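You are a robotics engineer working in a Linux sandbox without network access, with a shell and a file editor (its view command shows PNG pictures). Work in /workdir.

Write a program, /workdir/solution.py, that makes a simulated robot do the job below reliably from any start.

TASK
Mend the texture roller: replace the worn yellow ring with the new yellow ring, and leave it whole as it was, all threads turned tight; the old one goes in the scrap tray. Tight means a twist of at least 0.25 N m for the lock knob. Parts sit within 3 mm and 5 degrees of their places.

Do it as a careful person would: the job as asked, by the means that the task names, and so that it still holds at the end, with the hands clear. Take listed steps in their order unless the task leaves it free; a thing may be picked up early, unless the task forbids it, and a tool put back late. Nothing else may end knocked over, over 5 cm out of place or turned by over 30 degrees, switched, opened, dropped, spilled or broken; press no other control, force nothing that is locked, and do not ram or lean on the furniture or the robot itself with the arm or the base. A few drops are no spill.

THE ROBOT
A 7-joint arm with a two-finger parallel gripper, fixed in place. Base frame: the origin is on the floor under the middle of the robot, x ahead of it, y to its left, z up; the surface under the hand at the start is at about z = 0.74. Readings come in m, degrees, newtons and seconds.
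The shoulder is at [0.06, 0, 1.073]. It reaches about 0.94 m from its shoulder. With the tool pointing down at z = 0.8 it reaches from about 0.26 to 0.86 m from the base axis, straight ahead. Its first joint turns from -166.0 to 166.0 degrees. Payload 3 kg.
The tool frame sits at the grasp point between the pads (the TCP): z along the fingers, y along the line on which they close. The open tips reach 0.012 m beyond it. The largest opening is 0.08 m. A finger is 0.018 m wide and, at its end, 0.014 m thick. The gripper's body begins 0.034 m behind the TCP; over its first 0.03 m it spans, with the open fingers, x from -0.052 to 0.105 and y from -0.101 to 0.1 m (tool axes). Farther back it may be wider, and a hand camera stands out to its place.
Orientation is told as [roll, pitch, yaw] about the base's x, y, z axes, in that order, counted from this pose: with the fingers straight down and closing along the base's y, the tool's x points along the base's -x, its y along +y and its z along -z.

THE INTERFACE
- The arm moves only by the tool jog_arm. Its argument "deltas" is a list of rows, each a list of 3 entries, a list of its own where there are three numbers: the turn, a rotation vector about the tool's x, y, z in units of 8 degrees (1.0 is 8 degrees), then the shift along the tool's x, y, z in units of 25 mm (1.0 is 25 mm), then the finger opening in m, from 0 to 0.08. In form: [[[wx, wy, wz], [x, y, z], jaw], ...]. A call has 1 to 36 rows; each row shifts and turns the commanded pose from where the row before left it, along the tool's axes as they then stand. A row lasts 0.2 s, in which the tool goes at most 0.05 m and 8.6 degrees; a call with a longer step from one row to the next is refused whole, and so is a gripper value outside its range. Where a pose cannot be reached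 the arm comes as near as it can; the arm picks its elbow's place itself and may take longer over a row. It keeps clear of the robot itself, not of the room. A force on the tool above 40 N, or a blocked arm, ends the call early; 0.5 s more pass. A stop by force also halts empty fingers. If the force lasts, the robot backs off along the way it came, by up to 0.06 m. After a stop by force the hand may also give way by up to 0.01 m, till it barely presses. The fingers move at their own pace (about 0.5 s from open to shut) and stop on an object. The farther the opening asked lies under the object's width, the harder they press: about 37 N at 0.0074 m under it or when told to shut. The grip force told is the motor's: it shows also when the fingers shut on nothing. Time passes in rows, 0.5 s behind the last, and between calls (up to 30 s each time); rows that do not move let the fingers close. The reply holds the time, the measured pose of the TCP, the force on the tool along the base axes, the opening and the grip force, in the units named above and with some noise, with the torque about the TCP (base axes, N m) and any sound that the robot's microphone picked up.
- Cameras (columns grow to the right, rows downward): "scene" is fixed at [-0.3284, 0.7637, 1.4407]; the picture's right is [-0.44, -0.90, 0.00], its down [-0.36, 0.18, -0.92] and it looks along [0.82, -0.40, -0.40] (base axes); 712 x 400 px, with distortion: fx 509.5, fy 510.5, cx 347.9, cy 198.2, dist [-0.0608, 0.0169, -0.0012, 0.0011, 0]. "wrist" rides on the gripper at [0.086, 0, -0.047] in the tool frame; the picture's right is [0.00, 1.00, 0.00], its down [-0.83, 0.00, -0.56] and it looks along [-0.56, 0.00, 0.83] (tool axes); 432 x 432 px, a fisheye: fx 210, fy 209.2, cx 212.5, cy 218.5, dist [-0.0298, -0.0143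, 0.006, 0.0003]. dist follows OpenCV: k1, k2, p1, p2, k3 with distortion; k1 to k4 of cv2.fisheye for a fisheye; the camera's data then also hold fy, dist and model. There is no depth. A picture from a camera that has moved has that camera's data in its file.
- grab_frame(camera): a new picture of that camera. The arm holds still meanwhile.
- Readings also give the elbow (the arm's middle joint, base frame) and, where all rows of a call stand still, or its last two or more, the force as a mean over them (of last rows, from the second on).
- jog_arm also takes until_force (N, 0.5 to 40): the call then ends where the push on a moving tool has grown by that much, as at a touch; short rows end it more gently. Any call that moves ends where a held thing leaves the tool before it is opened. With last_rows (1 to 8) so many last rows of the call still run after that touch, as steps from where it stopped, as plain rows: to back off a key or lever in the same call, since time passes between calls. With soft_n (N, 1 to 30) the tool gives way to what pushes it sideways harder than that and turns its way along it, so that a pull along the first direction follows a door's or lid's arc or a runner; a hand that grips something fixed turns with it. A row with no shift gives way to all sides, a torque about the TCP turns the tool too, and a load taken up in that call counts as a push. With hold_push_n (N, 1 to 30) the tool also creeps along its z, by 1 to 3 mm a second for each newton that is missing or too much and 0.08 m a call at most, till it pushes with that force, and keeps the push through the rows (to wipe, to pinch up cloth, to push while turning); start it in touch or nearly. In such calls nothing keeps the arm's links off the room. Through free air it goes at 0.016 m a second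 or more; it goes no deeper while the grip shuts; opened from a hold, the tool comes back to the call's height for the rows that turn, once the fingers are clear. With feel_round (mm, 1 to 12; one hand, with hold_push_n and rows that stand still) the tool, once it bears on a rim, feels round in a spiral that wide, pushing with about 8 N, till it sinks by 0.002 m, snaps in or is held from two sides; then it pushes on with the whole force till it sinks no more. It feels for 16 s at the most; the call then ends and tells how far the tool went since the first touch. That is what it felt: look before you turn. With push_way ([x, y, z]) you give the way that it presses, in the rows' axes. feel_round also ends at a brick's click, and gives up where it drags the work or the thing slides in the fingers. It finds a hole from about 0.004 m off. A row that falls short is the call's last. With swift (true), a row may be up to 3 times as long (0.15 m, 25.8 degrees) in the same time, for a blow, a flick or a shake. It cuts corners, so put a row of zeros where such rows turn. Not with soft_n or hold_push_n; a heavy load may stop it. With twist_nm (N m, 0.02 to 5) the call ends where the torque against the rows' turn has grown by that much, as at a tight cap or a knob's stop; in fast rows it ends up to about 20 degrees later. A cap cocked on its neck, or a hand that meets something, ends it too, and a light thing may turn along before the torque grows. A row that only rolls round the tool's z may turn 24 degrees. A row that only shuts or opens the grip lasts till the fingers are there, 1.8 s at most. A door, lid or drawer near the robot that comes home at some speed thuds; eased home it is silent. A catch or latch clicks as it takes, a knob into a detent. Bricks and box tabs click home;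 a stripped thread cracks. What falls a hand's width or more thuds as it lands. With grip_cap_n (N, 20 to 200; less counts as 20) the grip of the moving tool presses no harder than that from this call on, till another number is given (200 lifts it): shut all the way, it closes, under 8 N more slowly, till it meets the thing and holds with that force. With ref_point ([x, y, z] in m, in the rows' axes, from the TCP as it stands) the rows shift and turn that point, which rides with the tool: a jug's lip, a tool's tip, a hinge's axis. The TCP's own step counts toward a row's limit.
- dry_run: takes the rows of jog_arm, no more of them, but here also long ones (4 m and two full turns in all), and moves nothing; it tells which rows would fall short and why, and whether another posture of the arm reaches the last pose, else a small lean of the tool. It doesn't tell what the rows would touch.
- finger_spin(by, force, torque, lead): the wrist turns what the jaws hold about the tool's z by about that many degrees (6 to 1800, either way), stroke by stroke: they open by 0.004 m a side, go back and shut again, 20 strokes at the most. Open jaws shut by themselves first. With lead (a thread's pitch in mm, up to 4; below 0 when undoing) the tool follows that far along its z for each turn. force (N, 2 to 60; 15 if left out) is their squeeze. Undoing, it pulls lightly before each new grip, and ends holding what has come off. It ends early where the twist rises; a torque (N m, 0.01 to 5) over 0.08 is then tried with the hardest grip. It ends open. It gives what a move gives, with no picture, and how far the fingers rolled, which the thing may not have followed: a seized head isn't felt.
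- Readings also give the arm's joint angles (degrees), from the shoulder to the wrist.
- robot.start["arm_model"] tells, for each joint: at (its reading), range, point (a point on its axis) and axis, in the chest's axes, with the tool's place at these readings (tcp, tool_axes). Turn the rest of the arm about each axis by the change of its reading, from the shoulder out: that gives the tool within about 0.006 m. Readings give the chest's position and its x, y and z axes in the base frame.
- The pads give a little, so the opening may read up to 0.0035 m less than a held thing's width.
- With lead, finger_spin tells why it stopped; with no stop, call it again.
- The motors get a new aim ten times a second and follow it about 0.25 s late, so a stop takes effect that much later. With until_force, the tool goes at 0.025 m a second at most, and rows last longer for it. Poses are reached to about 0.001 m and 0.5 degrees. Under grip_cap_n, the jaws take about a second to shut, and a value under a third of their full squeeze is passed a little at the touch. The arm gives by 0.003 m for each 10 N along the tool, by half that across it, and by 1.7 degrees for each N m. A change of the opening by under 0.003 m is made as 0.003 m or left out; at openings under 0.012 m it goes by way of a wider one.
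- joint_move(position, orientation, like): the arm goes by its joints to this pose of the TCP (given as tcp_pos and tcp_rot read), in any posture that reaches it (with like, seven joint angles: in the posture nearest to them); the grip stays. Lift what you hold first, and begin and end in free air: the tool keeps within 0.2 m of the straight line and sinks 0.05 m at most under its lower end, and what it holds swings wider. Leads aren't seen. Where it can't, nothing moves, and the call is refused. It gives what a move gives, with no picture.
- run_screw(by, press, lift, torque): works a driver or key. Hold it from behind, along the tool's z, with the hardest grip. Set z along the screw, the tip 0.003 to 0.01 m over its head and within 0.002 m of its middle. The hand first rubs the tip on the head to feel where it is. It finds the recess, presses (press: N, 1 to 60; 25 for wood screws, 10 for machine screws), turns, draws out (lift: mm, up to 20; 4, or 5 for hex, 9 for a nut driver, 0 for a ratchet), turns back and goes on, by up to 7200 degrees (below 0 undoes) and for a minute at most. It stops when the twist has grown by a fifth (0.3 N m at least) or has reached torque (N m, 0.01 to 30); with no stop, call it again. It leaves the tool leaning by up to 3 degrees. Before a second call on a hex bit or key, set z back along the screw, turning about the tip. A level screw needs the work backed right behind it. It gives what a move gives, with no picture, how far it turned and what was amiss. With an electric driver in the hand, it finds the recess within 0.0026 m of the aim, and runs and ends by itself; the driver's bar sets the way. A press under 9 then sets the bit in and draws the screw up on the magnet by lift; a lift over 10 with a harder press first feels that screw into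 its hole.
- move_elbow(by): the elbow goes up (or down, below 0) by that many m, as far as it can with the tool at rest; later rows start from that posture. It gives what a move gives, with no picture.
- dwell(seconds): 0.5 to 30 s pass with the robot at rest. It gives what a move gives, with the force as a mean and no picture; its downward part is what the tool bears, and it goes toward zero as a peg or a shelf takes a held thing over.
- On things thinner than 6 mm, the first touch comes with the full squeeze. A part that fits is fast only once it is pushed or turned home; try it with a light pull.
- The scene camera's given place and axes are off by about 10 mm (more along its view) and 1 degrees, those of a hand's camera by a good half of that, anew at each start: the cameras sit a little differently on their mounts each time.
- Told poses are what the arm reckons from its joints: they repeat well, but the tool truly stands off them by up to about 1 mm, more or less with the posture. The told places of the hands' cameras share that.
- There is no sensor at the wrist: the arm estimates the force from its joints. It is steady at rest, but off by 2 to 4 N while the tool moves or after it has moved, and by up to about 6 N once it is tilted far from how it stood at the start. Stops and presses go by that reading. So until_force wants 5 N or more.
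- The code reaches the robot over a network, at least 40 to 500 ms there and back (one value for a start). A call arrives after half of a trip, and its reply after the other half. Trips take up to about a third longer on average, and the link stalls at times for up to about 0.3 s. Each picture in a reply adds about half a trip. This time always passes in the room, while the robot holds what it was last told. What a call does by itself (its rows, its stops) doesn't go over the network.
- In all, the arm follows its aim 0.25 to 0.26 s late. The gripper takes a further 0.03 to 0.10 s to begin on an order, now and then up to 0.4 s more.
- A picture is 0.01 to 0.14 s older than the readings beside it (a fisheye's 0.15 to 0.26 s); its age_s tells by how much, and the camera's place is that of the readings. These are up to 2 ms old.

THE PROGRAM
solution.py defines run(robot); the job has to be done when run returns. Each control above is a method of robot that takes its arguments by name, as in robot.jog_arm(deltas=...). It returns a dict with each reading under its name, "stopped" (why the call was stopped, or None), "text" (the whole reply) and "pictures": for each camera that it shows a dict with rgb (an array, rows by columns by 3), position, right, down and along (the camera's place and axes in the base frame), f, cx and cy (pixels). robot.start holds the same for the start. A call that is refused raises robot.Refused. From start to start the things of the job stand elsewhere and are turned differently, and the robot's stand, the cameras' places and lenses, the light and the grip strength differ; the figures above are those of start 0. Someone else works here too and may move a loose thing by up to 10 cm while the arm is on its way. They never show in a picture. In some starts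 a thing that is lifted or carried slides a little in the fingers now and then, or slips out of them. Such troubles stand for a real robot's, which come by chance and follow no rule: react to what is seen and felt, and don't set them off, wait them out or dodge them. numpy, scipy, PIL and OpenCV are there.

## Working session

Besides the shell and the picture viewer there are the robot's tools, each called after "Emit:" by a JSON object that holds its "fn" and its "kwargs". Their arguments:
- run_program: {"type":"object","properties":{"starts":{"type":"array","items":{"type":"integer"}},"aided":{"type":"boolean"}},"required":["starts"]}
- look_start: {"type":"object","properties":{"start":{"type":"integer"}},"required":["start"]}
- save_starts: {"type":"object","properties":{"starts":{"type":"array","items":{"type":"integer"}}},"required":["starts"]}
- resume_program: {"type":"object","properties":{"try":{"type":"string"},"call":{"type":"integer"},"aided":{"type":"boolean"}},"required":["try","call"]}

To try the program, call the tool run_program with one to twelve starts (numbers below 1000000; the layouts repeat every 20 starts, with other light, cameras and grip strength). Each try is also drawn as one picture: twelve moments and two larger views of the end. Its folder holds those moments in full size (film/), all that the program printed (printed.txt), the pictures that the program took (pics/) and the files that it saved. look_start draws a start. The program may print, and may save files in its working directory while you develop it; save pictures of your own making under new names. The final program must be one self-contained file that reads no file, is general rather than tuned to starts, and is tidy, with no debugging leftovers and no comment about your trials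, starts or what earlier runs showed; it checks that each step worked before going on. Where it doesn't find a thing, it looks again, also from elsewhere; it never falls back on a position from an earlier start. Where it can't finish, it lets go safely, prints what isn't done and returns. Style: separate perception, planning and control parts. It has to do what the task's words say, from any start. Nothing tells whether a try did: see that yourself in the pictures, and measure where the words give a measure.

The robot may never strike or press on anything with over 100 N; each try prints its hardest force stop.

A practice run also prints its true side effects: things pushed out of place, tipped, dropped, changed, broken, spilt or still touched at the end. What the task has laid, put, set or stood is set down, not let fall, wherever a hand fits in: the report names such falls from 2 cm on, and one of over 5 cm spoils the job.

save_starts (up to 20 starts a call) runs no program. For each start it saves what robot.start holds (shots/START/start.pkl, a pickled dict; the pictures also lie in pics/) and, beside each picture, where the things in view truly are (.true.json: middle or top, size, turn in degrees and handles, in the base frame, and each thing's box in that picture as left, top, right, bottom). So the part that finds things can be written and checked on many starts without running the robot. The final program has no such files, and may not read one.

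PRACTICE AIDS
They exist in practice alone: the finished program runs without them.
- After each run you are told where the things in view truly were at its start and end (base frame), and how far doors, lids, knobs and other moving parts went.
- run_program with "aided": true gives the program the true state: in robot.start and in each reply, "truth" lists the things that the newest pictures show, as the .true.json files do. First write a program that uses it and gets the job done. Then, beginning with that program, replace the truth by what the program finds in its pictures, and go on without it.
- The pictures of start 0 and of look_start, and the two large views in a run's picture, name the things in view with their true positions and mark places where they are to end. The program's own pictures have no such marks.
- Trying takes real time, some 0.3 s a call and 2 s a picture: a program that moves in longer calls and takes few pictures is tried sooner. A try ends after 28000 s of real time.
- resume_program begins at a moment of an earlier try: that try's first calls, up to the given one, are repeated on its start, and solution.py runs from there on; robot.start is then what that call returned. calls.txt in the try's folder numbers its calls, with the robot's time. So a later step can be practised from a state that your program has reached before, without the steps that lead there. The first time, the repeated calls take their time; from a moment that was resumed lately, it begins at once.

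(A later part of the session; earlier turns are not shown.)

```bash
                        + 0.25 * np.linalg.norm(q - joints, axis=1)
                        + sum(2 * (np.abs(q - bad).max(1) < 0.4) for bad in self.shunned))
                kept = np.vstack([kept, np.c_[cost, q, choices]])
                kept = kept[np.argsort(kept[:, 0])[:40]]
            if spread is None or not len(kept):
                break
            parents = np.repeat(kept, 8, 0)
            seeds = self.random.normal(parents[:, 1:8], 0.25)
            choices = np.clip(self.random.normal(parents[:, 8:], spread), *bounds)
        for row in kept[kept[:, 0] < 100]:
            q, choice = row[1:8], row[8:]
            p = place(choice[None])[0]
            way = self.arm.follow(q, at_height(p, max(p[2], HOVER)), hand_axes(*choice[:2]))
            if self.is_free(way, obstacles, opening):
                return Reach(p, choice, q, way[-1], row[0], obstacles, opening)
        return None

    def is_free(self, way, obstacles, opening):
        return way is not None and self.crowding(way, obstacles, opening).max() < 100

    def straight_is_good(self, joints, goal):
        """Whether going straight to the hover pose over a goal, and down, is free and easy."""
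        across = self.arm.follow(joints, goal.hover, goal.axes)
        down = None if across is None else self.arm.follow(across[-1], goal.p, goal.axes)
        if down is None:
            return False
        strain = self.strain(np.vstack([across[1:], down, goal.joints]), goal.obstacles, goal.opening)
        return strain[:-1].max() < 100 and strain[-2] < strain[-1] + 0.3

    def swing(self, joints, goal):
        """Two postures with the fingers down, over the present one and over a goal, between
        which the joints can turn freely; or None."""
        obstacles, opening = goal.obstacles, goal.opening
        ends = np.array([joints, goal.hover_joints])
        places, axes = self.arm.forward(ends)[:2]
        upright = hand_axes(hand_heading(axes), np.zeros(2))
        radius = apart(places, self.arm.shoulder)[:, None]
        outward = (places - self.arm.shoulder) * [1, 1, 0] / radius
        for farthest, height in product((0.75, 0.65, 0.55), HOVER + np.array([0.04, 0.1, 0.18])):
            vias = places + outward * (np.clip(radius, 0.45, farthest) - radius)
            vias[:, 2] = np.maximum(vias[:, 2], height)
            ways = [self.arm.follow(*each) for each in zip(ends, vias, upright)]
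            if all(self.is_free(way, obstacles, opening) for way in ways):
                centres, radii = self.arm.body(np.linspace(ways[0][-1], ways[1][-1], 40), opening)
                if (centres[..., 2] - radii).min() > TABLE + 0.1 and all(
                        (thing.distance(centres) - radii).min() > 0.04 for thing in obstacles):
                    return ways[0][-1], ways[1][-1]
        return None
'''
open(f,'w').write(s)
sub(f,'''    heading: float
    lean: float
    joints''','''    choice: np.ndarray          # heading, lean and whatever else was chosen
    joints''')
sub(f,"return hand_axes(self.heading, self.lean)","return hand_axes(*self.choice[:2])")
sub(f,"wrap(bearing - heading_of(axes[..., 1]) + 135) - 45","wrap(bearing - hand_heading(axes) + 225) - 45")
sub('/workdir/src/a_head.py','''def axes_from_reading''','''def hand_heading(axes):
    return heading_of(axes[..., 1]) + 90


def axes_from_reading''')
E
cat > src/f_choose.py <<'E'


LEAN = 46.0                     # leant this far, the hand reaches past the spindle to any ring
LEAN_RANGE = -30.0, 50.0        # the leans at which the hand can come down to the table
HEADINGS = np.arange(-180.0, 180, 15)


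def level_lean(kind, axis):
    """The hand's lean at which a part is upright, from its bore's direction in the tool's axes."""
    lean = np.degrees(np.arctan2(axis[..., 0], -axis[..., 2]))
    return lean if kind.hub else (lean + 80) % 180 - 80


def overreach(lean):
    return np.abs(lean - np.clip(lean, *LEAN_RANGE))


def tips_depth(axes):
    """How far the fingers reach down under the TCP."""
    return 0.012 * np.abs(axes[..., 2, 2]) + 0.009 * np.abs(axes[..., 2, 0])


@dataclass
class Hold:
    """A part in the hand: its middle and bore in the tool's axes."""
    part: Part
    offset: np.ndarray
    axis: np.ndarray

    @classmethod
    def of(cls, part, pose, p, axes):
        return cls(part, (pose.centre - p) @ axes, pose.axis @ axes)

    def pose(self, p, axes):
        return Pose(p + axes @ self.offset, self.part.kind.upward(axes @ self.axis))

    @property
    def level_lean(self):
        return level_lean(self.part.kind, self.axis)

    def resting(self, spots, axes):
        """Where the TCP is when the part, or else a fingertip, touches down on a place."""
        p = spots + self.part.kind.clearance(axes @ self.axis)[..., None] * UP - axes @ self.offset
        p[..., 2] = np.maximum(p[..., 2], spots[..., 2] + tips_depth(axes))
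        return p


def opening_for(kind, spare=0.014):
    return min(0.08, 2 * kind.radius + spare)


def grip_point(kind, pose, axes):
    """Where the TCP goes to take a part across its middle, clear of what the part lies on."""
    p = pose.centre - 0.004 * axes[..., 2]
    if abs(pose.tilt - 90) > 90 - FLAT:
        p[..., 2] = (pose.centre[..., 2] - kind.height / 2 + tips_depth(axes)
                     + (0.004 if kind.height > 0.015 else 0.0015))
    else:
        p[..., 2] = np.maximum(p[..., 2], TABLE + tips_depth(axes) + 0.002)
    return p


def combine(*options):
    """All rows that take one entry from each of the options."""
    return np.array([np.hstack(row) for row in product(*options)])


class Tactics:
    """Chooses where and how parts are taken and set down."""

    def __init__(self, planner, bench):
        self.planner, self.bench = planner, bench

    def grip(self, joints, part, pose, lean):
        """How to take a flat part with a given lean, or None."""
        return self.planner.reach(
            joints, combine(HEADINGS, [lean]),
            lambda rows: grip_point(part.kind, pose, hand_axes(*rows.T)), lambda rows: 0,
            self.bench.obstacles(part), opening_for(part.kind, 0.024))

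    def any_grip(self, joints, part):
        """How to take a loose part, however it lies, so that it can best be righted; or None.

        Where there is little room, the fingers open less and take the part nearer their tips.
        """
        kind, pose = part.kind, part.pose
        most = 0.006 if kind.height > 0.015 or pose.tilt > FLAT else 0.0

        def place(rows):
            axes = hand_axes(*rows.T[:2])
            return grip_point(kind, pose, axes) - rows[:, 2:] * axes[..., 2]

        def wish(rows):
            axis = pose.axis @ hand_axes(*rows.T[:2])
            askew = np.degrees(np.arcsin(np.minimum(np.abs(axis[:, 1]), 1)))
            return (0.15 * overreach(level_lean(kind, axis)) + (askew / 5) ** 2
                    + 100 * (askew > 15) + 200 * rows[:, 2])

        choices = combine(heading_of(pose.axis) + HEADINGS, np.linspace(*LEAN_RANGE, 6), {0, most})
        goals = (self.planner.reach(joints, choices, place, wish, self.bench.obstacles(part),
                                    opening_for(kind, spare), spread=[5, 3, 0.001])
                 for spare in (0.024, 0.01))
        return next(filter(None, goals), None)

    def spot(self, joints, part, lean):
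        """A free place on the table from which a part can well be taken with a lean, or None."""
        bench = self.bench
        spots, room = bench.places[::6, ::6].reshape(-1, 3), bench.room[::6, ::6].ravel()
        good = ((room > 0.05) & (np.abs(apart(spots, bench.axis) - 0.21) < 0.09)
                & (apart(spots, bench.tray.centre) > 0.16))
        for other in bench.others(part):
            good &= apart(spots, other.pose.centre) > (0.12 if other is bench.new else 0.095)
        if not good.any():
            return None
        heading = hand_heading(self.planner.arm.forward(joints[None])[1][0])
        goal = self.planner.reach(
            joints, combine(heading + np.arange(-90, 91, 45), [lean], np.c_[spots, room][good]),
            lambda rows: grip_point(part.kind, Pose(rows[:, 2:5] + part.kind.height / 2 * UP, UP),
                                    hand_axes(*rows.T[:2])),
            lambda rows: 2 * apart(rows[:, 2:], bench.axis) + 6 * np.maximum(0.11 - rows[:, 5], 0),
            bench.obstacles(part), opening_for(part.kind, 0.024))
        return None if goal is None else goal.choice[2:5]

    def carry(self, joints, hold, spot):
        """How to set the held part on a place, or None.

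        It is set upright if the hand can lean nearly that far, else on its edge.
        """
        best = hold.level_lean
        if overreach(best) > 35:
            best -= 90 * np.sign(best)
        leans = {np.clip(best, LEAN_RANGE[0] + less, LEAN_RANGE[1] - less / 2) for less in (0, 5, 10)}
        heading = hand_heading(self.planner.arm.forward(joints[None])[1][0])
        return self.planner.reach(
            joints, combine(heading + HEADINGS, leans),
            lambda rows: hold.resting(spot, hand_axes(*rows.T)),
            lambda rows: 0.15 * np.abs(rows[:, 1] - best),
            self.bench.obstacles(), opening_for(hold.part.kind))
E
python3 - <<'E'
def sub(f,a,b,n=1):
    s=open(f).read(); assert s.count(a)>=1,(f,a); open(f,'w').write(s.replace(a,b) if n==0 else s.replace(a,b,n))
f='/workdir/src/g_arm.py'
sub(f,"        self.held_width = None\n        self.camera_error","        self.holding = False\n        self.camera_error")
sub(f,'''        if self.held_width is not None and (self.width < self.held_width - 0.008
                                            or 'left the tool' in (stopped or '')):
            self.held_width = None
''','''        if self.holding and (self.width < 0.025 or 'left the tool' in (stopped or '')):
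            self.holding = False
''')
sub(f,"self.jaw, self.held_width = opening, None","self.jaw, self.holding = opening, False")
sub(f,"np.degrees(np.linalg.norm(turn)) < 0.6","angle_of(turn) < 0.6")
sub(f,'''            self.reading = getattr(self.robot, control)(**arguments)
        except self.robot.Refused as refusal:
''','''            self.reading = getattr(self.robot, control)(**arguments)
        except self.robot.Refused as refusal:
            self.aim = self.p, self.axes
''')
sub(f,'''    def set_jaw(self''','''    def feel_round(self):
        """Press the held part down and feel round for the way in."""
        self.call('jog_arm', deltas=[[[0, 0, 0], [0, 0, 0], self.jaw]] * 4, feel_round=4,
                  hold_push_n=8, push_way=(-UP @ self.axes).tolist())
        self.aim = self.p, self.axes

    def spin(self, turns, torque):
        """Screw what is between the fingers down or up; return why that stopped early, or ''."""
        self.holding = False
        stopped = self.call('finger_spin', by=360 * turns, lead=float(np.sign(turns)) * PITCH_MM,
                            force=25, torque=torque)
        self.aim, self.jaw = (self.p, self.axes), min(self.width, 0.08)
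        return stopped or ''

    def set_jaw(self''')
E
cat > src/h_job.py <<'E'


LOOK = 0.06                     # the hand takes its last look from this far over its goal
STRAIGHT_DOWN = 35.0            # leant this far, the hand camera looks straight down

# The round of looks over the roller: turn from its bearing, lean, way back and height.
SURVEY = ((-180, 0, 0.12, 0.36), (-270, 0, 0, 0.23), (-180, 0, 0, 0.23), (-90, 0, 0, 0.23),
          (0, 0, 0, 0.23), (-20, 46, 0, 0.21), (-10, 35, 0.05, 0.36))


def need(thing, missing):
    if thing is None:
        raise Trouble(missing)
    return thing


class Skills:
    """Getting about, looking, taking and setting down."""

    def __init__(self, robot):
        self.arm = Arm(robot)
        self.planner = Planner(self.arm.kinematics)
        self.bench = self.tactics = self.hold = self.goal = None

    # ---- getting about ------------------------------------------------------------------

    def rise(self):
        """Lift the hand straight up; gently while it draws a part off the spindle."""
        arm = self.arm
        if self.hold is not None and apart(arm.p, self.bench.axis) < 0.03:
            pose, kind = self.hold.pose(arm.p, arm.axes), self.hold.part.kind
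            way = TABLE + STUD_TOP + 0.005 - pose.centre[2] + kind.clearance(pose.axis)
            clear = arm.aim[0] + way * UP
            if way > 0 and all(arm.feel(clear, 0.005, 15) for _ in range(4)):
                raise Trouble(f'the {self.hold.part.name} does not come off the spindle')
        if arm.p[2] < HOVER - 0.005:
            arm.go(at_height(arm.aim[0], HOVER))

    def travel(self, goal, aside=0.0):
        """Bring the hand to the hover pose over a goal."""
        arm, self.goal = self.arm, goal
        self.rise()
        if not self.planner.straight_is_good(arm.joints, goal):
            first, second = need(self.planner.swing(arm.joints, goal), 'there is no free way')
            arm.go(*(each[0] for each in arm.kinematics.forward(first[None])[:2]))
            arm.swing_to(second)
        arm.go(goal.hover + aside, goal.axes)

    def check_way_down(self, p, goal, but=None):
        way = self.arm.kinematics.follow(self.arm.joints, p, goal.axes)
        if not self.planner.is_free(way, self.bench.obstacles(but), goal.opening):
            raise Trouble('the way down is not free')

    # ---- looking ------------------------------------------------------------------------

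    def look_from(self, p, heading, lean, obstacles):
        """A picture with the TCP at a place, the hand turned as nearly as it can to a heading."""
        goal = self.planner.reach(
            self.arm.joints, combine(heading + HEADINGS, [lean]),
            lambda rows: np.tile(p, (len(rows), 1)),
            lambda rows: 0.03 * np.abs(rows[:, 0] - heading), obstacles, 0.08)
        self.travel(need(goal, 'a place to look from is out of reach'))
        return self.arm.picture()

    def looks_down(self, places, height):
        """Pictures from a height over some places, or from as near to them as is within reach."""
        arm, shoulder = self.arm, self.arm.kinematics.shoulder
        for place in places:
            out = (place - shoulder) * [1, 1, 0]
            eye = at_height(shoulder + unit(out) * np.clip(np.linalg.norm(out), 0.45, 0.85),
                            TABLE + height)
            goal = self.planner.reach(
                arm.joints, combine(hand_heading(arm.axes) + HEADINGS, [STRAIGHT_DOWN]),
                lambda rows: eye - hand_axes(*rows.T) @ arm.camera_on_tool[0], lambda rows: 0,
                self.bench.obstacles(), 0.08)
            if goal is not None:
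                self.rise()
                arm.jaw = 0.08
                self.travel(goal)
                yield arm.picture()

    def glimpses(self):
        """The start's pictures, then new ones from round the robot."""
        for camera in ('wrist', 'scene'):
            yield self.arm.view_of(self.arm.robot.start, camera)
        for bearing in (0, 55, 110, -55, -110):
            yield self.look_from(0.42 * level(bearing) + (TABLE + 0.42) * UP, bearing - 180, 0, [])
            yield self.arm.picture('scene')

    def survey(self):
        """Find the roller, look at it from all round, and learn the camera and the bench."""
        arm, missing = self.arm, 'the roller is not found'
        arm.jaw, arm.camera_error = 0.08, np.zeros(6)
        sightings = (find_roller(view, np.zeros(3), 1.0, 0.005) for view in self.glimpses())
        roller = need(next((place for place in sightings if place is not None), None), missing)
        views = []
        for turn, lean, back, height in SURVEY:
            bearing = heading_of(roller - arm.kinematics.shoulder)
            views.append(self.look_from(roller - back * level(bearing) + height * UP, bearing + turn,
                                        lean, [Post(roller, 0.04, TABLE + SEATS[-1] + 0.005)]))
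            if len(views) == 1:
                roller = need(find_roller(views[0], roller, 0.2, 0.002), missing)
        arm.camera_error, spots = calibrate(views)
        for view in views:
            view.mask_hand()
        self.bench = Bench(views, spots, need(find_roller(views[0], roller, 0.05, 0.001), missing))
        self.tactics = Tactics(self.planner, self.bench)

    def round_roller(self, *offsets):
        """Places at given distances from the roller and turns from its bearing."""
        bearing = heading_of(self.bench.axis - self.arm.kinematics.shoulder)
        return [self.bench.axis + far * level(bearing + turn) for far, turn in offsets]

    def scan(self, first):
        """Pictures from over a place, then from all over the table."""
        return self.looks_down([first] + self.round_roller(
            (0.2, 180), (0.2, -70), (0.2, 70), (0.5, 100), (0.5, -100)), 0.37)

    def search(self, part):
        """Find a part whose place is not known, however it lies."""
        bench, tried = self.bench, []
        for view in self.scan(self.arm.p):
            bench.refresh(view)
            for guess in bench.spot_part(view, part, view.origin, 0.35, anyhow=True):
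                if len(tried) > 8 or any(apart(guess.centre, place) < 0.02 for place in tried):
                    continue
                tried.append(guess.centre)
                away = heading_of(guess.centre - bench.axis)
                sides = guess.centre + 0.08 * level(away + np.array([-100, 0, 100]))
                views = list(self.looks_down(sides, 0.29))
                if len(views) > 1 and bench.pin_down(views, part, guess):
                    return
        raise Trouble(f'the {part.name} is not found')

    def search_tray(self):
        for view in self.scan(self.arm.p):
            self.bench.tray = find_tray([view], view.origin, 0.4)
            if self.bench.tray is not None:
                return
        raise Trouble('the scrap tray is not found')

    def look_at_hold(self):
        """Take a picture and measure how the held part sits in the fingers."""
        view, hold = self.arm.picture(), self.hold
        kind = hold.part.kind
        pose, support = fit_disc([view], kind, hold.pose(*view.tool), 0.002, 0.003)
        tilted, better = fit_disc([view], kind, pose, 0.002, 0.002, 0.12)
        if better > support + 0.05:
            pose, support = tilted, better
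        if support > 0.25:
            self.hold = Hold.of(hold.part, pose, *view.tool)
        return view

    # ---- taking and setting down --------------------------------------------------------

    def close_on(self, part, pose):
        """Shut the fingers; return whether they hold the part across its middle."""
        arm = self.arm
        arm.set_jaw(0.0, grip_cap_n=40)
        if -0.005 < arm.width - 2 * part.kind.radius < 0.002:
            arm.holding, self.hold = True, Hold.of(part, pose, arm.p, arm.axes)
            self.bench.take_away(part)
        return arm.holding

    def lose(self, part):
        """Note that a part has to be looked for."""
        self.bench.take_away(part)
        self.bench.loose.append(part)

    def grasp(self, part, pose, p, goal):
        """Come down round a part, close the fingers on it and lift it."""
        arm = self.arm
        if arm.feel(p, 0.004):
            if arm.p[2] > p[2] + 0.004:
                self.lose(part)
                raise Trouble(f'the hand met something over the {part.name}')
            p = at_height(p, arm.p[2] + 0.0015)
        for lift in (0, 0.002):
            arm.settle(p + lift * UP, goal.axes)
            if self.close_on(part, pose):
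                return self.rise()
            arm.set_jaw(goal.opening)
        self.lose(part)
        raise Trouble(f'the fingers did not close on the {part.name}')

    def take(self, part, goal):
        """Pick up a loose part; return False if it has been moved meanwhile."""
        arm, bench, expected = self.arm, self.bench, part.pose
        self.rise()
        arm.jaw = goal.opening
        self.travel(goal)
        arm.go(goal.p + LOOK * UP)
        view = arm.picture()
        if not bench.confirm(view, part) and bench.lies_well(part):
            if not bench.find_flat(view, part, expected.centre, 0.15):
                self.lose(part)
                return False
        bench.refresh(view, part)
        if apart(part.pose.centre, expected.centre) > 0.012:
            return False
        p = goal.p + part.pose.centre - expected.centre
        self.check_way_down(p, goal, part)
        self.grasp(part, part.pose, p, goal)
        return True

    def let_go(self):
        kind, self.hold = self.hold.part.kind, None
        self.arm.set_jaw(opening_for(kind))

    def set_down(self, spot, goal):
        """Lower the held part until it rests on a place, and let go."""
        arm, part = self.arm, self.hold.part
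        p = self.hold.resting(spot, goal.axes)
        self.check_way_down(at_height(p, max(p[2], goal.p[2])), goal)
        if arm.p[2] > p[2] + LOOK + 0.01 or apart(arm.p, p) > 0.004:
            arm.go(p + LOOK * UP)
        rests = arm.feel(p + 0.004 * UP, 0.005) or arm.feel(p - 0.01 * UP, 0.001)
        if not rests or arm.p[2] > p[2] + 0.007:
            raise Trouble(f'the {part.name} did not come to rest at the expected height')
        tilt = self.hold.pose(arm.p, arm.axes).tilt
        self.let_go()
        part.pose = Pose(spot + part.kind.height / 2 * UP, UP) if tilt < FLAT else None
        self.bench.loose.append(part)

    def lean_for(self, part):
        """The lean with which a part is brought to its place."""
        return 0.0 if part.kind in (KNOB, WORN) else LEAN

    def spot_for(self, part):
        spot = need(self.tactics.spot(self.arm.joints, part, self.lean_for(part)),
                    f'there is no room for the {part.name}')
        self.bench.reserve(spot)
        return spot

    def lay(self, spot=None):
        """Lay the held part on a free spot of the table."""
        arm, bench, part = self.arm, self.bench, self.hold.part
        spot = self.spot_for(part) if spot is None else spot
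        goal = need(self.tactics.carry(arm.joints, self.hold, spot),
                    f'there is no way to lay the {part.name} down')
        self.travel(goal)
        arm.go(goal.p + LOOK * UP)
        bench.refresh(self.look_at_hold())
        if any(thing.distance(spot) < part.kind.radius + 0.02 for thing in bench.obstacles()):
            raise Trouble(f'the spot for the {part.name} is taken')
        self.set_down(spot, goal)

    def shift(self, part):
        """Take a loose part in any way and lay it where it is easy to take."""
        goal = need(self.tactics.any_grip(self.arm.joints, part), f'the {part.name} is out of reach')
        if self.take(part, goal):
            self.lay()

    def fetch(self, part):
        """Take a loose part as its place needs it, or else lay it where that can be done.

        Returns whether the part is now in the hand.
        """
        goal = self.tactics.grip(self.arm.joints, part, part.pose, self.lean_for(part))
        if goal is not None and goal.cost > 2:
            other = self.tactics.any_grip(self.arm.joints, part)
            if other is not None and other.cost < goal.cost - 1.5:
                goal = None
        if goal is not None:
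            return self.take(part, goal)
        self.shift(part)
        return False


class Job(Skills):
    """Takes, over and over, the step that the state of the bench calls for."""

    def __init__(self, robot):
        super().__init__(robot)
        self.scrapped = self.tight = self.inspected = self.muddled = False

    def take_off(self):
        """Take the top part off the spindle and lay it on the table."""
        arm, bench, part = self.arm, self.bench, self.bench.stack[-1]
        pose = bench.seat(part.kind, len(bench.stack) - 1)
        goal = need(self.tactics.grip(arm.joints, part, pose, LEAN),
                    f'the {part.name} is out of reach')
        self.rise()
        arm.jaw = goal.opening
        self.travel(goal)
        view = arm.picture()
        bench.refresh(view)
        spot, shift = self.spot_for(part), find_stud(view, bench.axis) - bench.axis
        self.check_way_down(goal.p + shift, goal, part)
        arm.go(at_height(goal.p + shift, max(goal.p[2] + 0.01, TABLE + STUD_TOP + 0.005)))
        self.grasp(part, Pose(pose.centre + shift, UP), goal.p + shift, goal)
        self.lay(spot)

    def spin_knob(self, height, turns, torque):
        """Centre the fingers round the knob and spin it; return why that stopped early, or ''."""
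        arm, bench, knob = self.arm, self.bench, self.bench.wanted[-1]
        p = bench.axis + (SEATS[-2] + height) * UP
        if apart(arm.p, p) > 0.006 or arm.axes[2, 2] > -0.99:
            goal = self.tactics.grip(arm.joints, knob, bench.seat(KNOB, len(BUILD) - 1), 0.0)
            arm.jaw = opening_for(KNOB, 0.024)
            self.travel(need(goal, 'the lock knob is out of reach'))
        upright = hand_axes(hand_heading(arm.axes), 0.0)
        if arm.jog(p, upright, 0.004, until_force=8):
            raise Trouble('the hand met something at the lock knob')
        arm.settle(p, upright)
        stopped = arm.spin(turns, torque)
        if arm.width < 1.5 * KNOB.radius:
            self.lose(knob)
            raise Trouble('the lock knob is not on its stud')
        return stopped

    def unscrew(self):
        """Spin the knob off its stud and lay it on the table."""
        arm, knob, self.tight = self.arm, self.bench.wanted[-1], False
        if not any('come off' in self.spin_knob(min(0.015 + 0.003 * count, 0.022), -2.5, 1.0)
                   for count in range(6)):
            raise Trouble('the lock knob does not come off')
        if not self.close_on(knob, Pose(arm.p + 0.005 * arm.axes[:, 2], UP)):
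            self.lose(knob)
            raise Trouble('the lock knob is not in the fingers')
        self.rise()
        self.lay()

    def scrap(self):
        """Set the worn ring down in the tray."""
        arm, bench, part = self.arm, self.bench, self.bench.worn
        if bench.tray.holds(part.pose) and self.tactics.any_grip(arm.joints, part) is None:
            self.scrapped = True
        elif self.fetch(part):
            for _ in range(3):
                tray = bench.tray
                goal = need(self.tactics.carry(arm.joints, self.hold, tray.centre + TRAY_FLOOR * UP),
                            'the scrap tray is out of reach')
                self.travel(goal)
                found = find_tray([self.look_at_hold()], tray.centre, 0.13)
                if found is None:
                    self.lay()
                    bench.tray = None
                    return
                bench.tray = found
                if apart(found.centre, tray.centre) < 0.012:
                    self.set_down(found.centre + TRAY_FLOOR * UP, goal)
                    self.scrapped = True
                    return

    def put_on(self):
        """Thread the next part on the spindle, down to its seat."""
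        arm, bench, index = self.arm, self.bench, len(self.bench.stack)
        part = bench.wanted[index]
        if not self.fetch(part):
            return
        goal = need(self.tactics.carry(arm.joints, self.hold, bench.axis + SEATS[index] * UP),
                    'the spindle is out of reach')
        self.travel(goal, -0.045 * level(goal.choice[0]))
        view = self.look_at_hold()
        if self.hold.pose(*view.tool).tilt > 5:
            raise Trouble(f'the {part.name} sits askew in the fingers')
        p = self.hold.resting(find_stud(view, bench.axis) + SEATS[index] * UP, goal.axes)
        over = p + (STUD_TOP + 0.006 - SEATS[index]) * UP
        arm.go(at_height(over, max(over[2], arm.p[2])))
        arm.go(over)
        arm.settle(over, goal.axes)
        touched = arm.feel(at_height(arm.aim[0], p[2] - 0.01), 0.002)
        for above in (0.004, 0.007, 0.007):
            if arm.p[2] > p[2] + above:
                arm.feel_round()
        if not touched or abs(arm.p[2] - p[2]) > 0.007:
            raise Trouble(f'the {part.name} did not go down to its seat')
        self.let_go()
        bench.stack.append(part)

    def start_knob(self):
        """Set the knob on the stud and give it its first turns."""
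        arm, bench, knob = self.arm, self.bench, self.bench.wanted[-1]
        if not self.fetch(knob):
            return
        top = bench.axis + STUD_TOP * UP
        goal = need(self.tactics.carry(arm.joints, self.hold, top), 'the spindle is out of reach')
        self.travel(goal)
        view = self.look_at_hold()
        if self.hold.pose(*view.tool).tilt > 5:
            raise Trouble('the lock knob sits askew in the fingers')
        p = self.hold.resting(top, goal.axes)
        arm.go(p + 0.005 * UP)
        arm.settle(p + 0.005 * UP, goal.axes)
        if arm.feel(arm.aim[0] - 0.014 * UP, 0.001) and arm.p[2] > p[2] - 0.002:
            arm.feel_round()
        if arm.p[2] < p[2] - 0.007:
            self.lay()
            self.lose(knob)
            raise Trouble('the lock knob did not meet its thread')
        self.hold = None
        bench.stack.append(knob)
        arm.spin(1.5, 2 * TIGHT_NM)

    def tighten(self):
        """Spin the knob down, and try once more that it is tight."""
        for _ in range(4):
            if self.spin_knob(0.019, 2.5, 2 * TIGHT_NM):
                break
        self.tight = any('torque asked for' in self.spin_knob(0.017, 0.25, margin * TIGHT_NM)
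                         for margin in (2, 1.6))
        if not self.tight:
            self.unscrew()
            raise Trouble('the lock knob did not get tight')

    def inspect(self):
        """Look at the finished roller and into the tray."""
        bench = self.bench
        views = list(self.looks_down(self.round_roller((0.17, 145), (0.17, 215)), 0.33))
        if not any(roller_match(view, bench.axis[None, None]) > 0.3 for view in views):
            raise Trouble('the rings do not show in their order')
        if not bench.knob_is_home(views):
            self.unscrew()
            raise Trouble('the lock knob was not all the way down')
        for view in self.looks_down([bench.tray.centre], 0.3):
            bench.tray = find_tray([view], bench.tray.centre, 0.13)
            self.scrapped = (bench.tray is not None
                             and bench.find_flat(view, bench.worn, bench.tray.centre, 0.05))
        if not self.scrapped:
            self.lose(bench.worn)
            raise Trouble('the worn yellow ring is not seen in the scrap tray')
        self.inspected = True

    def get_clear(self):
        """Free the hand after a step that did not work."""
        if self.hold is None and self.arm.jaw < 0.02:
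            self.arm.set_jaw(0.07)
        self.rise()
        self.muddled = False

    def next_step(self):
        """A word on the step that comes next, and the step; None when the job is done."""
        bench = self.bench
        if self.muddled:
            return 'get the hand clear', self.get_clear
        if bench is None:
            return 'look at the bench', self.survey
        if self.hold is not None:
            return f'lay the {self.hold.part.name} down', self.lay
        if bench.tray is None:
            return 'look for the scrap tray', self.search_tray
        for part in bench.loose:
            if part.pose is None:
                return f'look for the {part.name}', partial(self.search, part)
        for part in bench.loose:
            if not bench.lies_well(part) and not (part is bench.worn and self.scrapped):
                return f'lay the {part.name} straight', partial(self.shift, part)
        if bench.stack != bench.wanted[:len(bench.stack)]:
            top = bench.stack[-1]
            return f'take off the {top.name}', self.unscrew if top.kind == KNOB else self.take_off
        if not self.scrapped:
            return 'put the worn yellow ring in the scrap tray', self.scrap
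        if bench.stack != bench.wanted:
            part = bench.wanted[len(bench.stack)]
            return f'put on the {part.name}', self.start_knob if part.kind == KNOB else self.put_on
        if not self.tight:
            return 'turn the lock knob tight', self.tighten
        if not self.inspected:
            return 'look the work over', self.inspect
        return None

    def work(self):
        """Take the steps, each a few times at most; return the one that is left, or None."""
        failures = Counter()
        for _ in range(150):
            word, step = self.next_step() or (None, None)
            if word is None or failures[word] > 4:
                break
            print(word)
            self.goal = None
            try:
                step()
            except Dropped:
                print(f'  the {self.hold.part.name} has slipped out of the fingers')
                self.lose(self.hold.part)
                self.hold, self.muddled = None, True
            except Trouble as trouble:
                print(f'  trouble: {trouble}')
                failures[word] += 1
                self.muddled = True
                if self.goal is not None:
                    self.planner.shunned.append(self.goal.joints)
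        return word

    def leave(self):
        """Set down what is still held, and lift the hand clear."""
        arm = self.arm
        if self.hold is not None:
            with suppress(Trouble):
                arm.feel(at_height(arm.aim[0], TABLE), 0.004)
            with suppress(Trouble):
                self.let_go()
        with suppress(Trouble):
            arm.go(at_height(arm.aim[0], max(arm.p[2], HOVER + 0.05)))


def run(robot):
    job = Job(robot)
    left = job.work()
    job.leave()
    print('done' if left is None else f'not done: {left}, and the steps after that')
E
sed -i 's/^from dataclasses import dataclass$/from dataclasses import dataclass\nfrom functools import partial/' src/a_head.py; dev/build.sh; python3 -m pyflakes solution.py 2>&1 | head
```

```text
1839 solution.py
python3.13: No module named pyflakes
```

```bash
cd /workdir && ls && ls dev src && wc -l src/*.py && cat dev/build.sh && cat src/a_head.py src/b_view.py
```

```text
dev
pics
runs
shots
solution.py
src
start0
view
dev:
base.py
bench0.pkl
bench10.pkl
bench13.pkl
bench15.pkl
bench18.pkl
bench4.pkl
bench5.pkl
bench9.pkl
build.sh
cal0.pkl
cal10.pkl
cal13.pkl
cal15.pkl
cal18.pkl
cal4.pkl
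cal5.pkl
cal9.pkl
cam.py
drv_log.py
drv_survey.py
kin.py
lg.sh
load.py
model.py
sheet.py
showv.py
sol_010.py
src_010
t1.py
t10.py
t2.py
t3.py
t4.py
t5.py
t6.py
t7.py
t8.py
t9.py
t_ortho.py
t_ov.py
t_pinv.py
t_search.py
t_search2.py

src:
a_head.py
b_view.py
c_calib.py
d_find.py
e_plan.py
f_choose.py
g_arm.py
h_job.py
  180 src/a_head.py
  157 src/b_view.py
  108 src/c_calib.py
  389 src/d_find.py
  240 src/e_plan.py
  138 src/f_choose.py
  125 src/g_arm.py
  502 src/h_job.py
 1839 total
#!/bin/bash
# build solution.py from the sections, with optional practice drivers appended
cd /workdir; cat src/*.py "$@" > solution.py; python3 -m py_compile solution.py && rm -rf __pycache__; wc -l solution.py
"""Mend the texture roller: swap its worn yellow ring for the new one.

The knob is spun off, the parts over the worn ring are laid on the table, the worn ring goes
into the scrap tray, and the roller is built up again round the new ring and turned tight.

The file has three parts: perception (what the pictures show), planning (which postures and
ways are free) and control (the moves, each with its check). Units: m, degrees, N.
"""
from collections import Counter
from contextlib import suppress
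from copy import copy
from dataclasses import dataclass
from functools import partial
from itertools import combinations, product

import cv2
import numpy as np
from scipy.optimize import least_squares
from scipy.spatial.transform import Rotation

# ======================================================================================
# The things of the job
# ======================================================================================

TABLE = 0.74                    # height of the table top
UP = np.array([0.0, 0.0, 1.0])


@dataclass(frozen=True)
class Kind:
    """A sort of part: a disc with a bore.

    A ribbed or lobed rim shows at its mean radius, `rim`. The lowest `hub` of the height is
    only half as wide as the rest; a part without a hub is the same both ways up.
    """
    colour: str
    radius: float
    rim: float
    bore: float
    height: float
    lobes: int = 0
    hub: float = 0.0

    def clearance(self, axis):
        """How high the middle stands over what the part rests on, its bore along an axis."""
        sine, cosine, half = np.hypot(axis[..., 0], axis[..., 1]), axis[..., 2], self.height / 2
        return np.max([self.radius * sine - half * cosine,
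                       self.radius * sine + (half - self.hub) * cosine,
                       self.radius / 2 * sine + half * cosine], 0)

    def upward(self, axis):
        return axis if self.hub or axis[2] >= 0 else -axis


RED = Kind('red', 0.0275, 0.0269, 0.0083, 0.020)
GREEN = Kind('green', 0.0275, 0.0268, 0.0083, 0.020)
YELLOW = Kind('yellow', 0.0275, 0.0265, 0.0083, 0.020)
WORN = Kind('yellow', 0.0275, 0.0271, 0.0083, 0.020)
SPACER = Kind('pale', 0.020, 0.020, 0.0083, 0.009)
FLANGE = Kind('metal', 0.024, 0.024, 0.0053, 0.010)
KNOB = Kind('black', 0.020, 0.0193, 0.0049, 0.020, lobes=7, hub=0.006)
HUES = ('red', 'green', 'yellow')

# The roller from the bottom up, as its card shows it; heights count from the table.
BUILD = (('lower red ring', RED), ('lowest spacer', SPACER), ('worn yellow ring', WORN),
         ('middle spacer', SPACER), ('green ring', GREEN), ('top spacer', SPACER),
         ('upper red ring', RED), ('end flange', FLANGE), ('lock knob', KNOB))
SEATS = 0.026 + np.cumsum([0] + [kind.height for _, kind in BUILD])
PLATE_HALF, LUGS_HALF, PLATE_HEIGHT = (0.0485, 0.0388), (0.07, 0.012), 0.013
SHAFT_RADIUS, SHAFT_TOP = 0.008, 0.132
STUD_FACE, STUD_TOP = 0.0044, 0.155
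PITCH_MM = 1.5
TIGHT_NM = 0.25
TRAY_HALF, TRAY_HEIGHT, TRAY_FLOOR = 0.06, 0.034, 0.004
CARD_WIDTH, CARD_HEIGHT = 0.42, 0.297


class Trouble(Exception):
    """A step did not work."""


# ======================================================================================
# Geometry
# ======================================================================================

def unit(v):
    v = np.asarray(v, float)
    return v / np.maximum(np.linalg.norm(v, axis=-1, keepdims=True), 1e-12)


def wrap(angle):
    return (np.asarray(angle) + 180) % 360 - 180


def level(heading):
    """The level unit vector that points toward a heading."""
    a = np.radians(heading)
    return np.stack([np.cos(a), np.sin(a), np.zeros_like(a)], -1)


def heading_of(v):
    return np.degrees(np.arctan2(v[..., 1], v[..., 0]))


def at_height(point, z):
    return np.array([point[0], point[1], z])


def apart(a, b):
    """Distance as seen from above."""
    return np.linalg.norm(np.asarray(a)[..., :2] - np.asarray(b)[..., :2], axis=-1)


def hand_axes(heading, lean):
    """Tool axes with the fingers down and leant toward a heading, the camera on top."""
    ahead, lean = level(heading), np.radians(lean)[..., None]
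    x = np.cos(lean) * ahead + np.sin(lean) * UP
    z = np.sin(lean) * ahead - np.cos(lean) * UP
    return np.stack([x, np.cross(z, x), z], -1)


def hand_heading(axes):
    return heading_of(axes[..., 1]) + 90


def axes_from_reading(rpy):
    return Rotation.from_euler('xyz', rpy, degrees=True).as_matrix() * [-1, 1, -1]


def reading_from_axes(axes):
    return Rotation.from_matrix(axes * [-1, 1, -1]).as_euler('xyz', degrees=True)


def turn_between(a, b):
    """Rotation vector (radians, base axes) that takes axes a to axes b."""
    return Rotation.from_matrix(b @ np.swapaxes(a, -1, -2)).as_rotvec()


def angle_of(turn):
    return np.degrees(np.linalg.norm(turn))


def straight_way(start, end, step, turn):
    """Poses along the straight way between two poses, without the first."""
    (p, axes), (p_end, axes_end) = start, end
    spin = turn_between(axes, axes_end)
    count = 1 + int(max(np.linalg.norm(p_end - p) / step, angle_of(spin) / turn))
    return [(p + s * (p_end - p), Rotation.from_rotvec(s * spin).as_matrix() @ axes)
            for s in np.arange(1, count + 1) / count]


@dataclass
class Post:
    """An upright round obstacle that stands on the table."""
    centre: np.ndarray
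    radius: float
    top: float

    def distance(self, points):
        return np.hypot(np.maximum(apart(points, self.centre) - self.radius, 0),
                        np.maximum(points[..., 2] - self.top, 0))


@dataclass
class Block:
    """A box-shaped obstacle."""
    centre: np.ndarray
    axes: np.ndarray
    half: np.ndarray

    @classmethod
    def standing(cls, foot, heading, half, height):
        """A box that stands on a place, its first side along a heading."""
        axes = np.stack([level(heading), level(heading + 90), UP], 1)
        return cls(foot + height / 2 * UP, axes, np.array([*half, height / 2]))

    def distance(self, points):
        outside = np.abs((points - self.centre) @ self.axes) - self.half
        return np.linalg.norm(np.maximum(outside, 0), axis=-1)


# ======================================================================================
# Perception
# ======================================================================================

class View:
    """A picture with its camera; for the hand camera also the tool's pose and the opening."""

    def __init__(self, picture, on_tool=None, opening=None):
        self.replace_picture(picture['rgb'])
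        self.told = (np.array(picture['position'], float), Rotation.from_matrix(
            np.stack([picture[k] for k in ('right', 'down', 'along')], 1)).as_matrix())
        self.focal = np.array([picture['f'], picture.get('fy', picture['f'])])
        self.middle = np.array([picture['cx'], picture['cy']])
        self.dist = np.r_[picture.get('dist', []), np.zeros(5)][:5]
        self.fisheye = picture.get('model') == 'fisheye'
        self.origin, self.axes = self.told
        if on_tool is not None:
            axes = self.axes @ on_tool[1].T
            self.tool = (self.origin - axes @ on_tool[0], axes)
        self.opening = opening

    def replace_picture(self, rgb):
        self.rgb = np.ascontiguousarray(rgb, np.float32)
        self.clear = np.ones(self.rgb.shape[:2], np.float32)
        self._edges = {}

    def correct(self, mount):
        """Apply the error of the camera's mount: a shift and a turn in its own axes."""
        origin, axes = self.told
        self.origin = origin + axes @ mount[:3]
        self.axes = axes @ Rotation.from_rotvec(mount[3:]).as_matrix()

    def mask_hand(self):
        """Mark the pixels that show the hand itself or lie outside the lens's circle."""
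        clear = np.zeros(self.rgb.shape[:2], np.uint8)
        cv2.circle(clear, tuple(int(c) for c in self.middle), int(1.02 * self.focal[0]), 1, -1)
        p, axes = self.tool
        blocks = [[(x, side * (self.opening / 2 + y), z) for x in (-.01, .01) for y, z in outline]
                  for side in (-1, 1)
                  for outline in (((0, .009), (.012, .009), (.014, -.007), (0, -.007)),
                                  ((.008, -.007), (.015, -.007), (.029, -.03), (.018, -.034)))]
        blocks += [[(x, y + dy, z) for x, z in ((0.02, -0.033), (-0.02, -0.033), (0.03, -0.09))
                    for dy in (0, 0.021)] for y in np.arange(-0.105, 0.1, 0.021)]
        for block in blocks:
            corners = self.project(p + np.array(block) @ axes.T)
            cv2.fillConvexPoly(clear, cv2.convexHull(np.int32(np.round(corners))), 0)
        self.clear = cv2.erode(clear, np.ones((5, 5), np.uint8)).astype(np.float32)
        self._edges = {}

    def project(self, points):
        x, y, z = np.moveaxis((points - self.origin) @ self.axes, -1, 0)
        k = self.dist
        if self.fisheye:
            r = np.maximum(np.hypot(x, y), 1e-9)
            scale = self._bent(np.minimum(np.arctan2(r, z), 1.6)) / r
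            u, v = x * scale, y * scale
        else:
            a, b = (np.clip(c / np.maximum(z, 1e-6), -2, 2) for c in (x, y))
            r2 = a * a + b * b
            scale = 1 + r2 * (k[0] + r2 * (k[1] + r2 * k[4]))
            u = a * scale + 2 * k[2] * a * b + k[3] * (r2 + 2 * a * a)
            v = b * scale + k[2] * (r2 + 2 * b * b) + 2 * k[3] * a * b
        return np.stack([u, v], -1) * self.focal + self.middle

    def _bent(self, angle):
        k, a2 = self.dist, angle * angle
        return angle * (1 + a2 * (k[0] + a2 * (k[1] + a2 * (k[2] + a2 * k[3]))))

    def rays(self, pixels):
        """Unit directions, in base axes, in which pixels of the hand camera look."""
        flat = (pixels - self.middle) / self.focal
        bent = np.linalg.norm(flat, axis=-1, keepdims=True)
        angle = bent.copy()
        for _ in range(8):
            angle += bent - self._bent(angle)
        return np.concatenate([unit(flat) * np.sin(angle), np.cos(angle)], -1) @ self.axes.T

    def sample(self, points):
        """Colours at a 2-D array of places in the room, and whether each place is in sight."""
        where = self.project(points).astype(np.float32)
        return (cv2.remap(self.rgb, where, None, cv2.INTER_CUBIC),
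                cv2.remap(self.clear, where, None, cv2.INTER_LINEAR) > 0.99)

    def edges(self, blur):
        """The picture's edges: their strength, 0 to 1, times cosine and sine of twice their angle."""
        if blur not in self._edges:
            smooth = cv2.GaussianBlur(self.rgb, (0, 0), 0.7)
            gx, gy = (cv2.Scharr(smooth, -1, dx, 1 - dx) / 32 for dx in (1, 0))
            twice = np.stack([(gy * gy - gx * gx).sum(-1), -2 * (gx * gy).sum(-1)], -1)
            peak = cv2.dilate(np.linalg.norm(twice, axis=-1), np.ones((5, 5)))
            grain = 0.025 * cv2.blur(self.rgb.mean(-1), (9, 9)) + 1.5
            strength = twice * (self.clear / (peak + grain ** 2))[..., None]
            self._edges[blur] = np.dstack([cv2.GaussianBlur(strength, (0, 0), blur), self.clear])
        return self._edges[blur]

    def support(self, points, tangents, weights, blur):
        """How much of each outline (a row of points) shows as edges, from 0 to about 0.8."""
        where = self.project(points)
        u, v = np.moveaxis(unit(self.project(points + 1e-4 * tangents) - where), -1, 0)
        found = cv2.remap(self.edges(blur), where.astype(np.float32), None, cv2.INTER_LINEAR)
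        along = found[..., 0] * (u * u - v * v) + found[..., 1] * 2 * u * v
        return (weights * along).sum(-1) / np.maximum((weights * found[..., 2]).sum(-1),
                                                      0.7 * weights.sum(-1))


def climb(score, guess, spread, blurs=(2.0, 2.0, 1.0, 1.0, 1.0, 0.5, 0.5, 0.5, 0.5, 0.5)):
    """The numbers near a guess for which score(rows, blur) is highest, and that score."""
    random = np.random.default_rng(1)
    best, spread = np.array(guess, float), np.array(spread, float)
    for blur in blurs:
        rows = best + spread * random.standard_normal((80 * np.count_nonzero(spread), len(best)))
        elite = rows[np.argsort(-score(rows, blur))[:len(rows) // 12]]
        best, spread = elite.mean(0), 0.35 * spread + 0.9 * elite.std(0)
    return best, float(score(best[None], 0.5)[0])


def level_grid(centre, half, step):
    """A square of level places round a centre: rows run along y, columns along x."""
    ticks = np.arange(-round(half / step), round(half / step) + 1) * step
    x, y = np.meshgrid(ticks, ticks)
    return np.stack([x, y, np.zeros_like(x)], -1) + centre


def likeness(rgb, colour):
    """How strongly colours show a hue, from 0 to 1, whatever their brightness."""
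    r, g, b = np.moveaxis(rgb, -1, 0)
    lead = {'red': r - 1.35 * np.maximum(g, b),
            'green': g - 1.15 * np.maximum(r, 0.9 * b),
            'yellow': np.minimum(r, 1.25 * g) - 1.3 * b - 2 * np.maximum(g - r, 0)
                      - 2 * np.maximum(r - 1.5 * g, 0)}[colour]
    return np.clip(3.5 * lead / (np.abs(rgb).max(-1) + 12), 0, 1)


def roller_match(view, places):
    """How well the roller's coloured rings would fit the picture at each place on the table."""
    toward = unit((view.origin - places) * [1, 1, 0])
    across = np.cross(toward, UP)
    shares = []
    for (_, kind), seat in zip(BUILD, SEATS):
        if kind.colour in HUES:
            share = 0
            for side, rise in ((-0.6, 0.5), (0.6, 0.5), (0, 0.25), (0, 0.75)):
                rgb, seen = view.sample(places + (seat + rise * kind.height) * UP + kind.radius * (
                    side * across + np.sqrt(1 - side * side) * toward))
                share = share + likeness(rgb, kind.colour) * seen / 4
            shares.append(share)
    return np.prod(np.array(shares) + 0.02, 0) ** (1 / len(shares))


def find_roller(view, centre, half, step):
    """The roller's foot within a square of the table, or None."""
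    places = level_grid(at_height(centre, TABLE), half, step)
    match = cv2.GaussianBlur(roller_match(view, places).astype(np.float32), (0, 0), 0.004 / step)
    best = np.unravel_index(np.argmax(match), match.shape)
    return places[best] if match[best] > 0.4 else None
```

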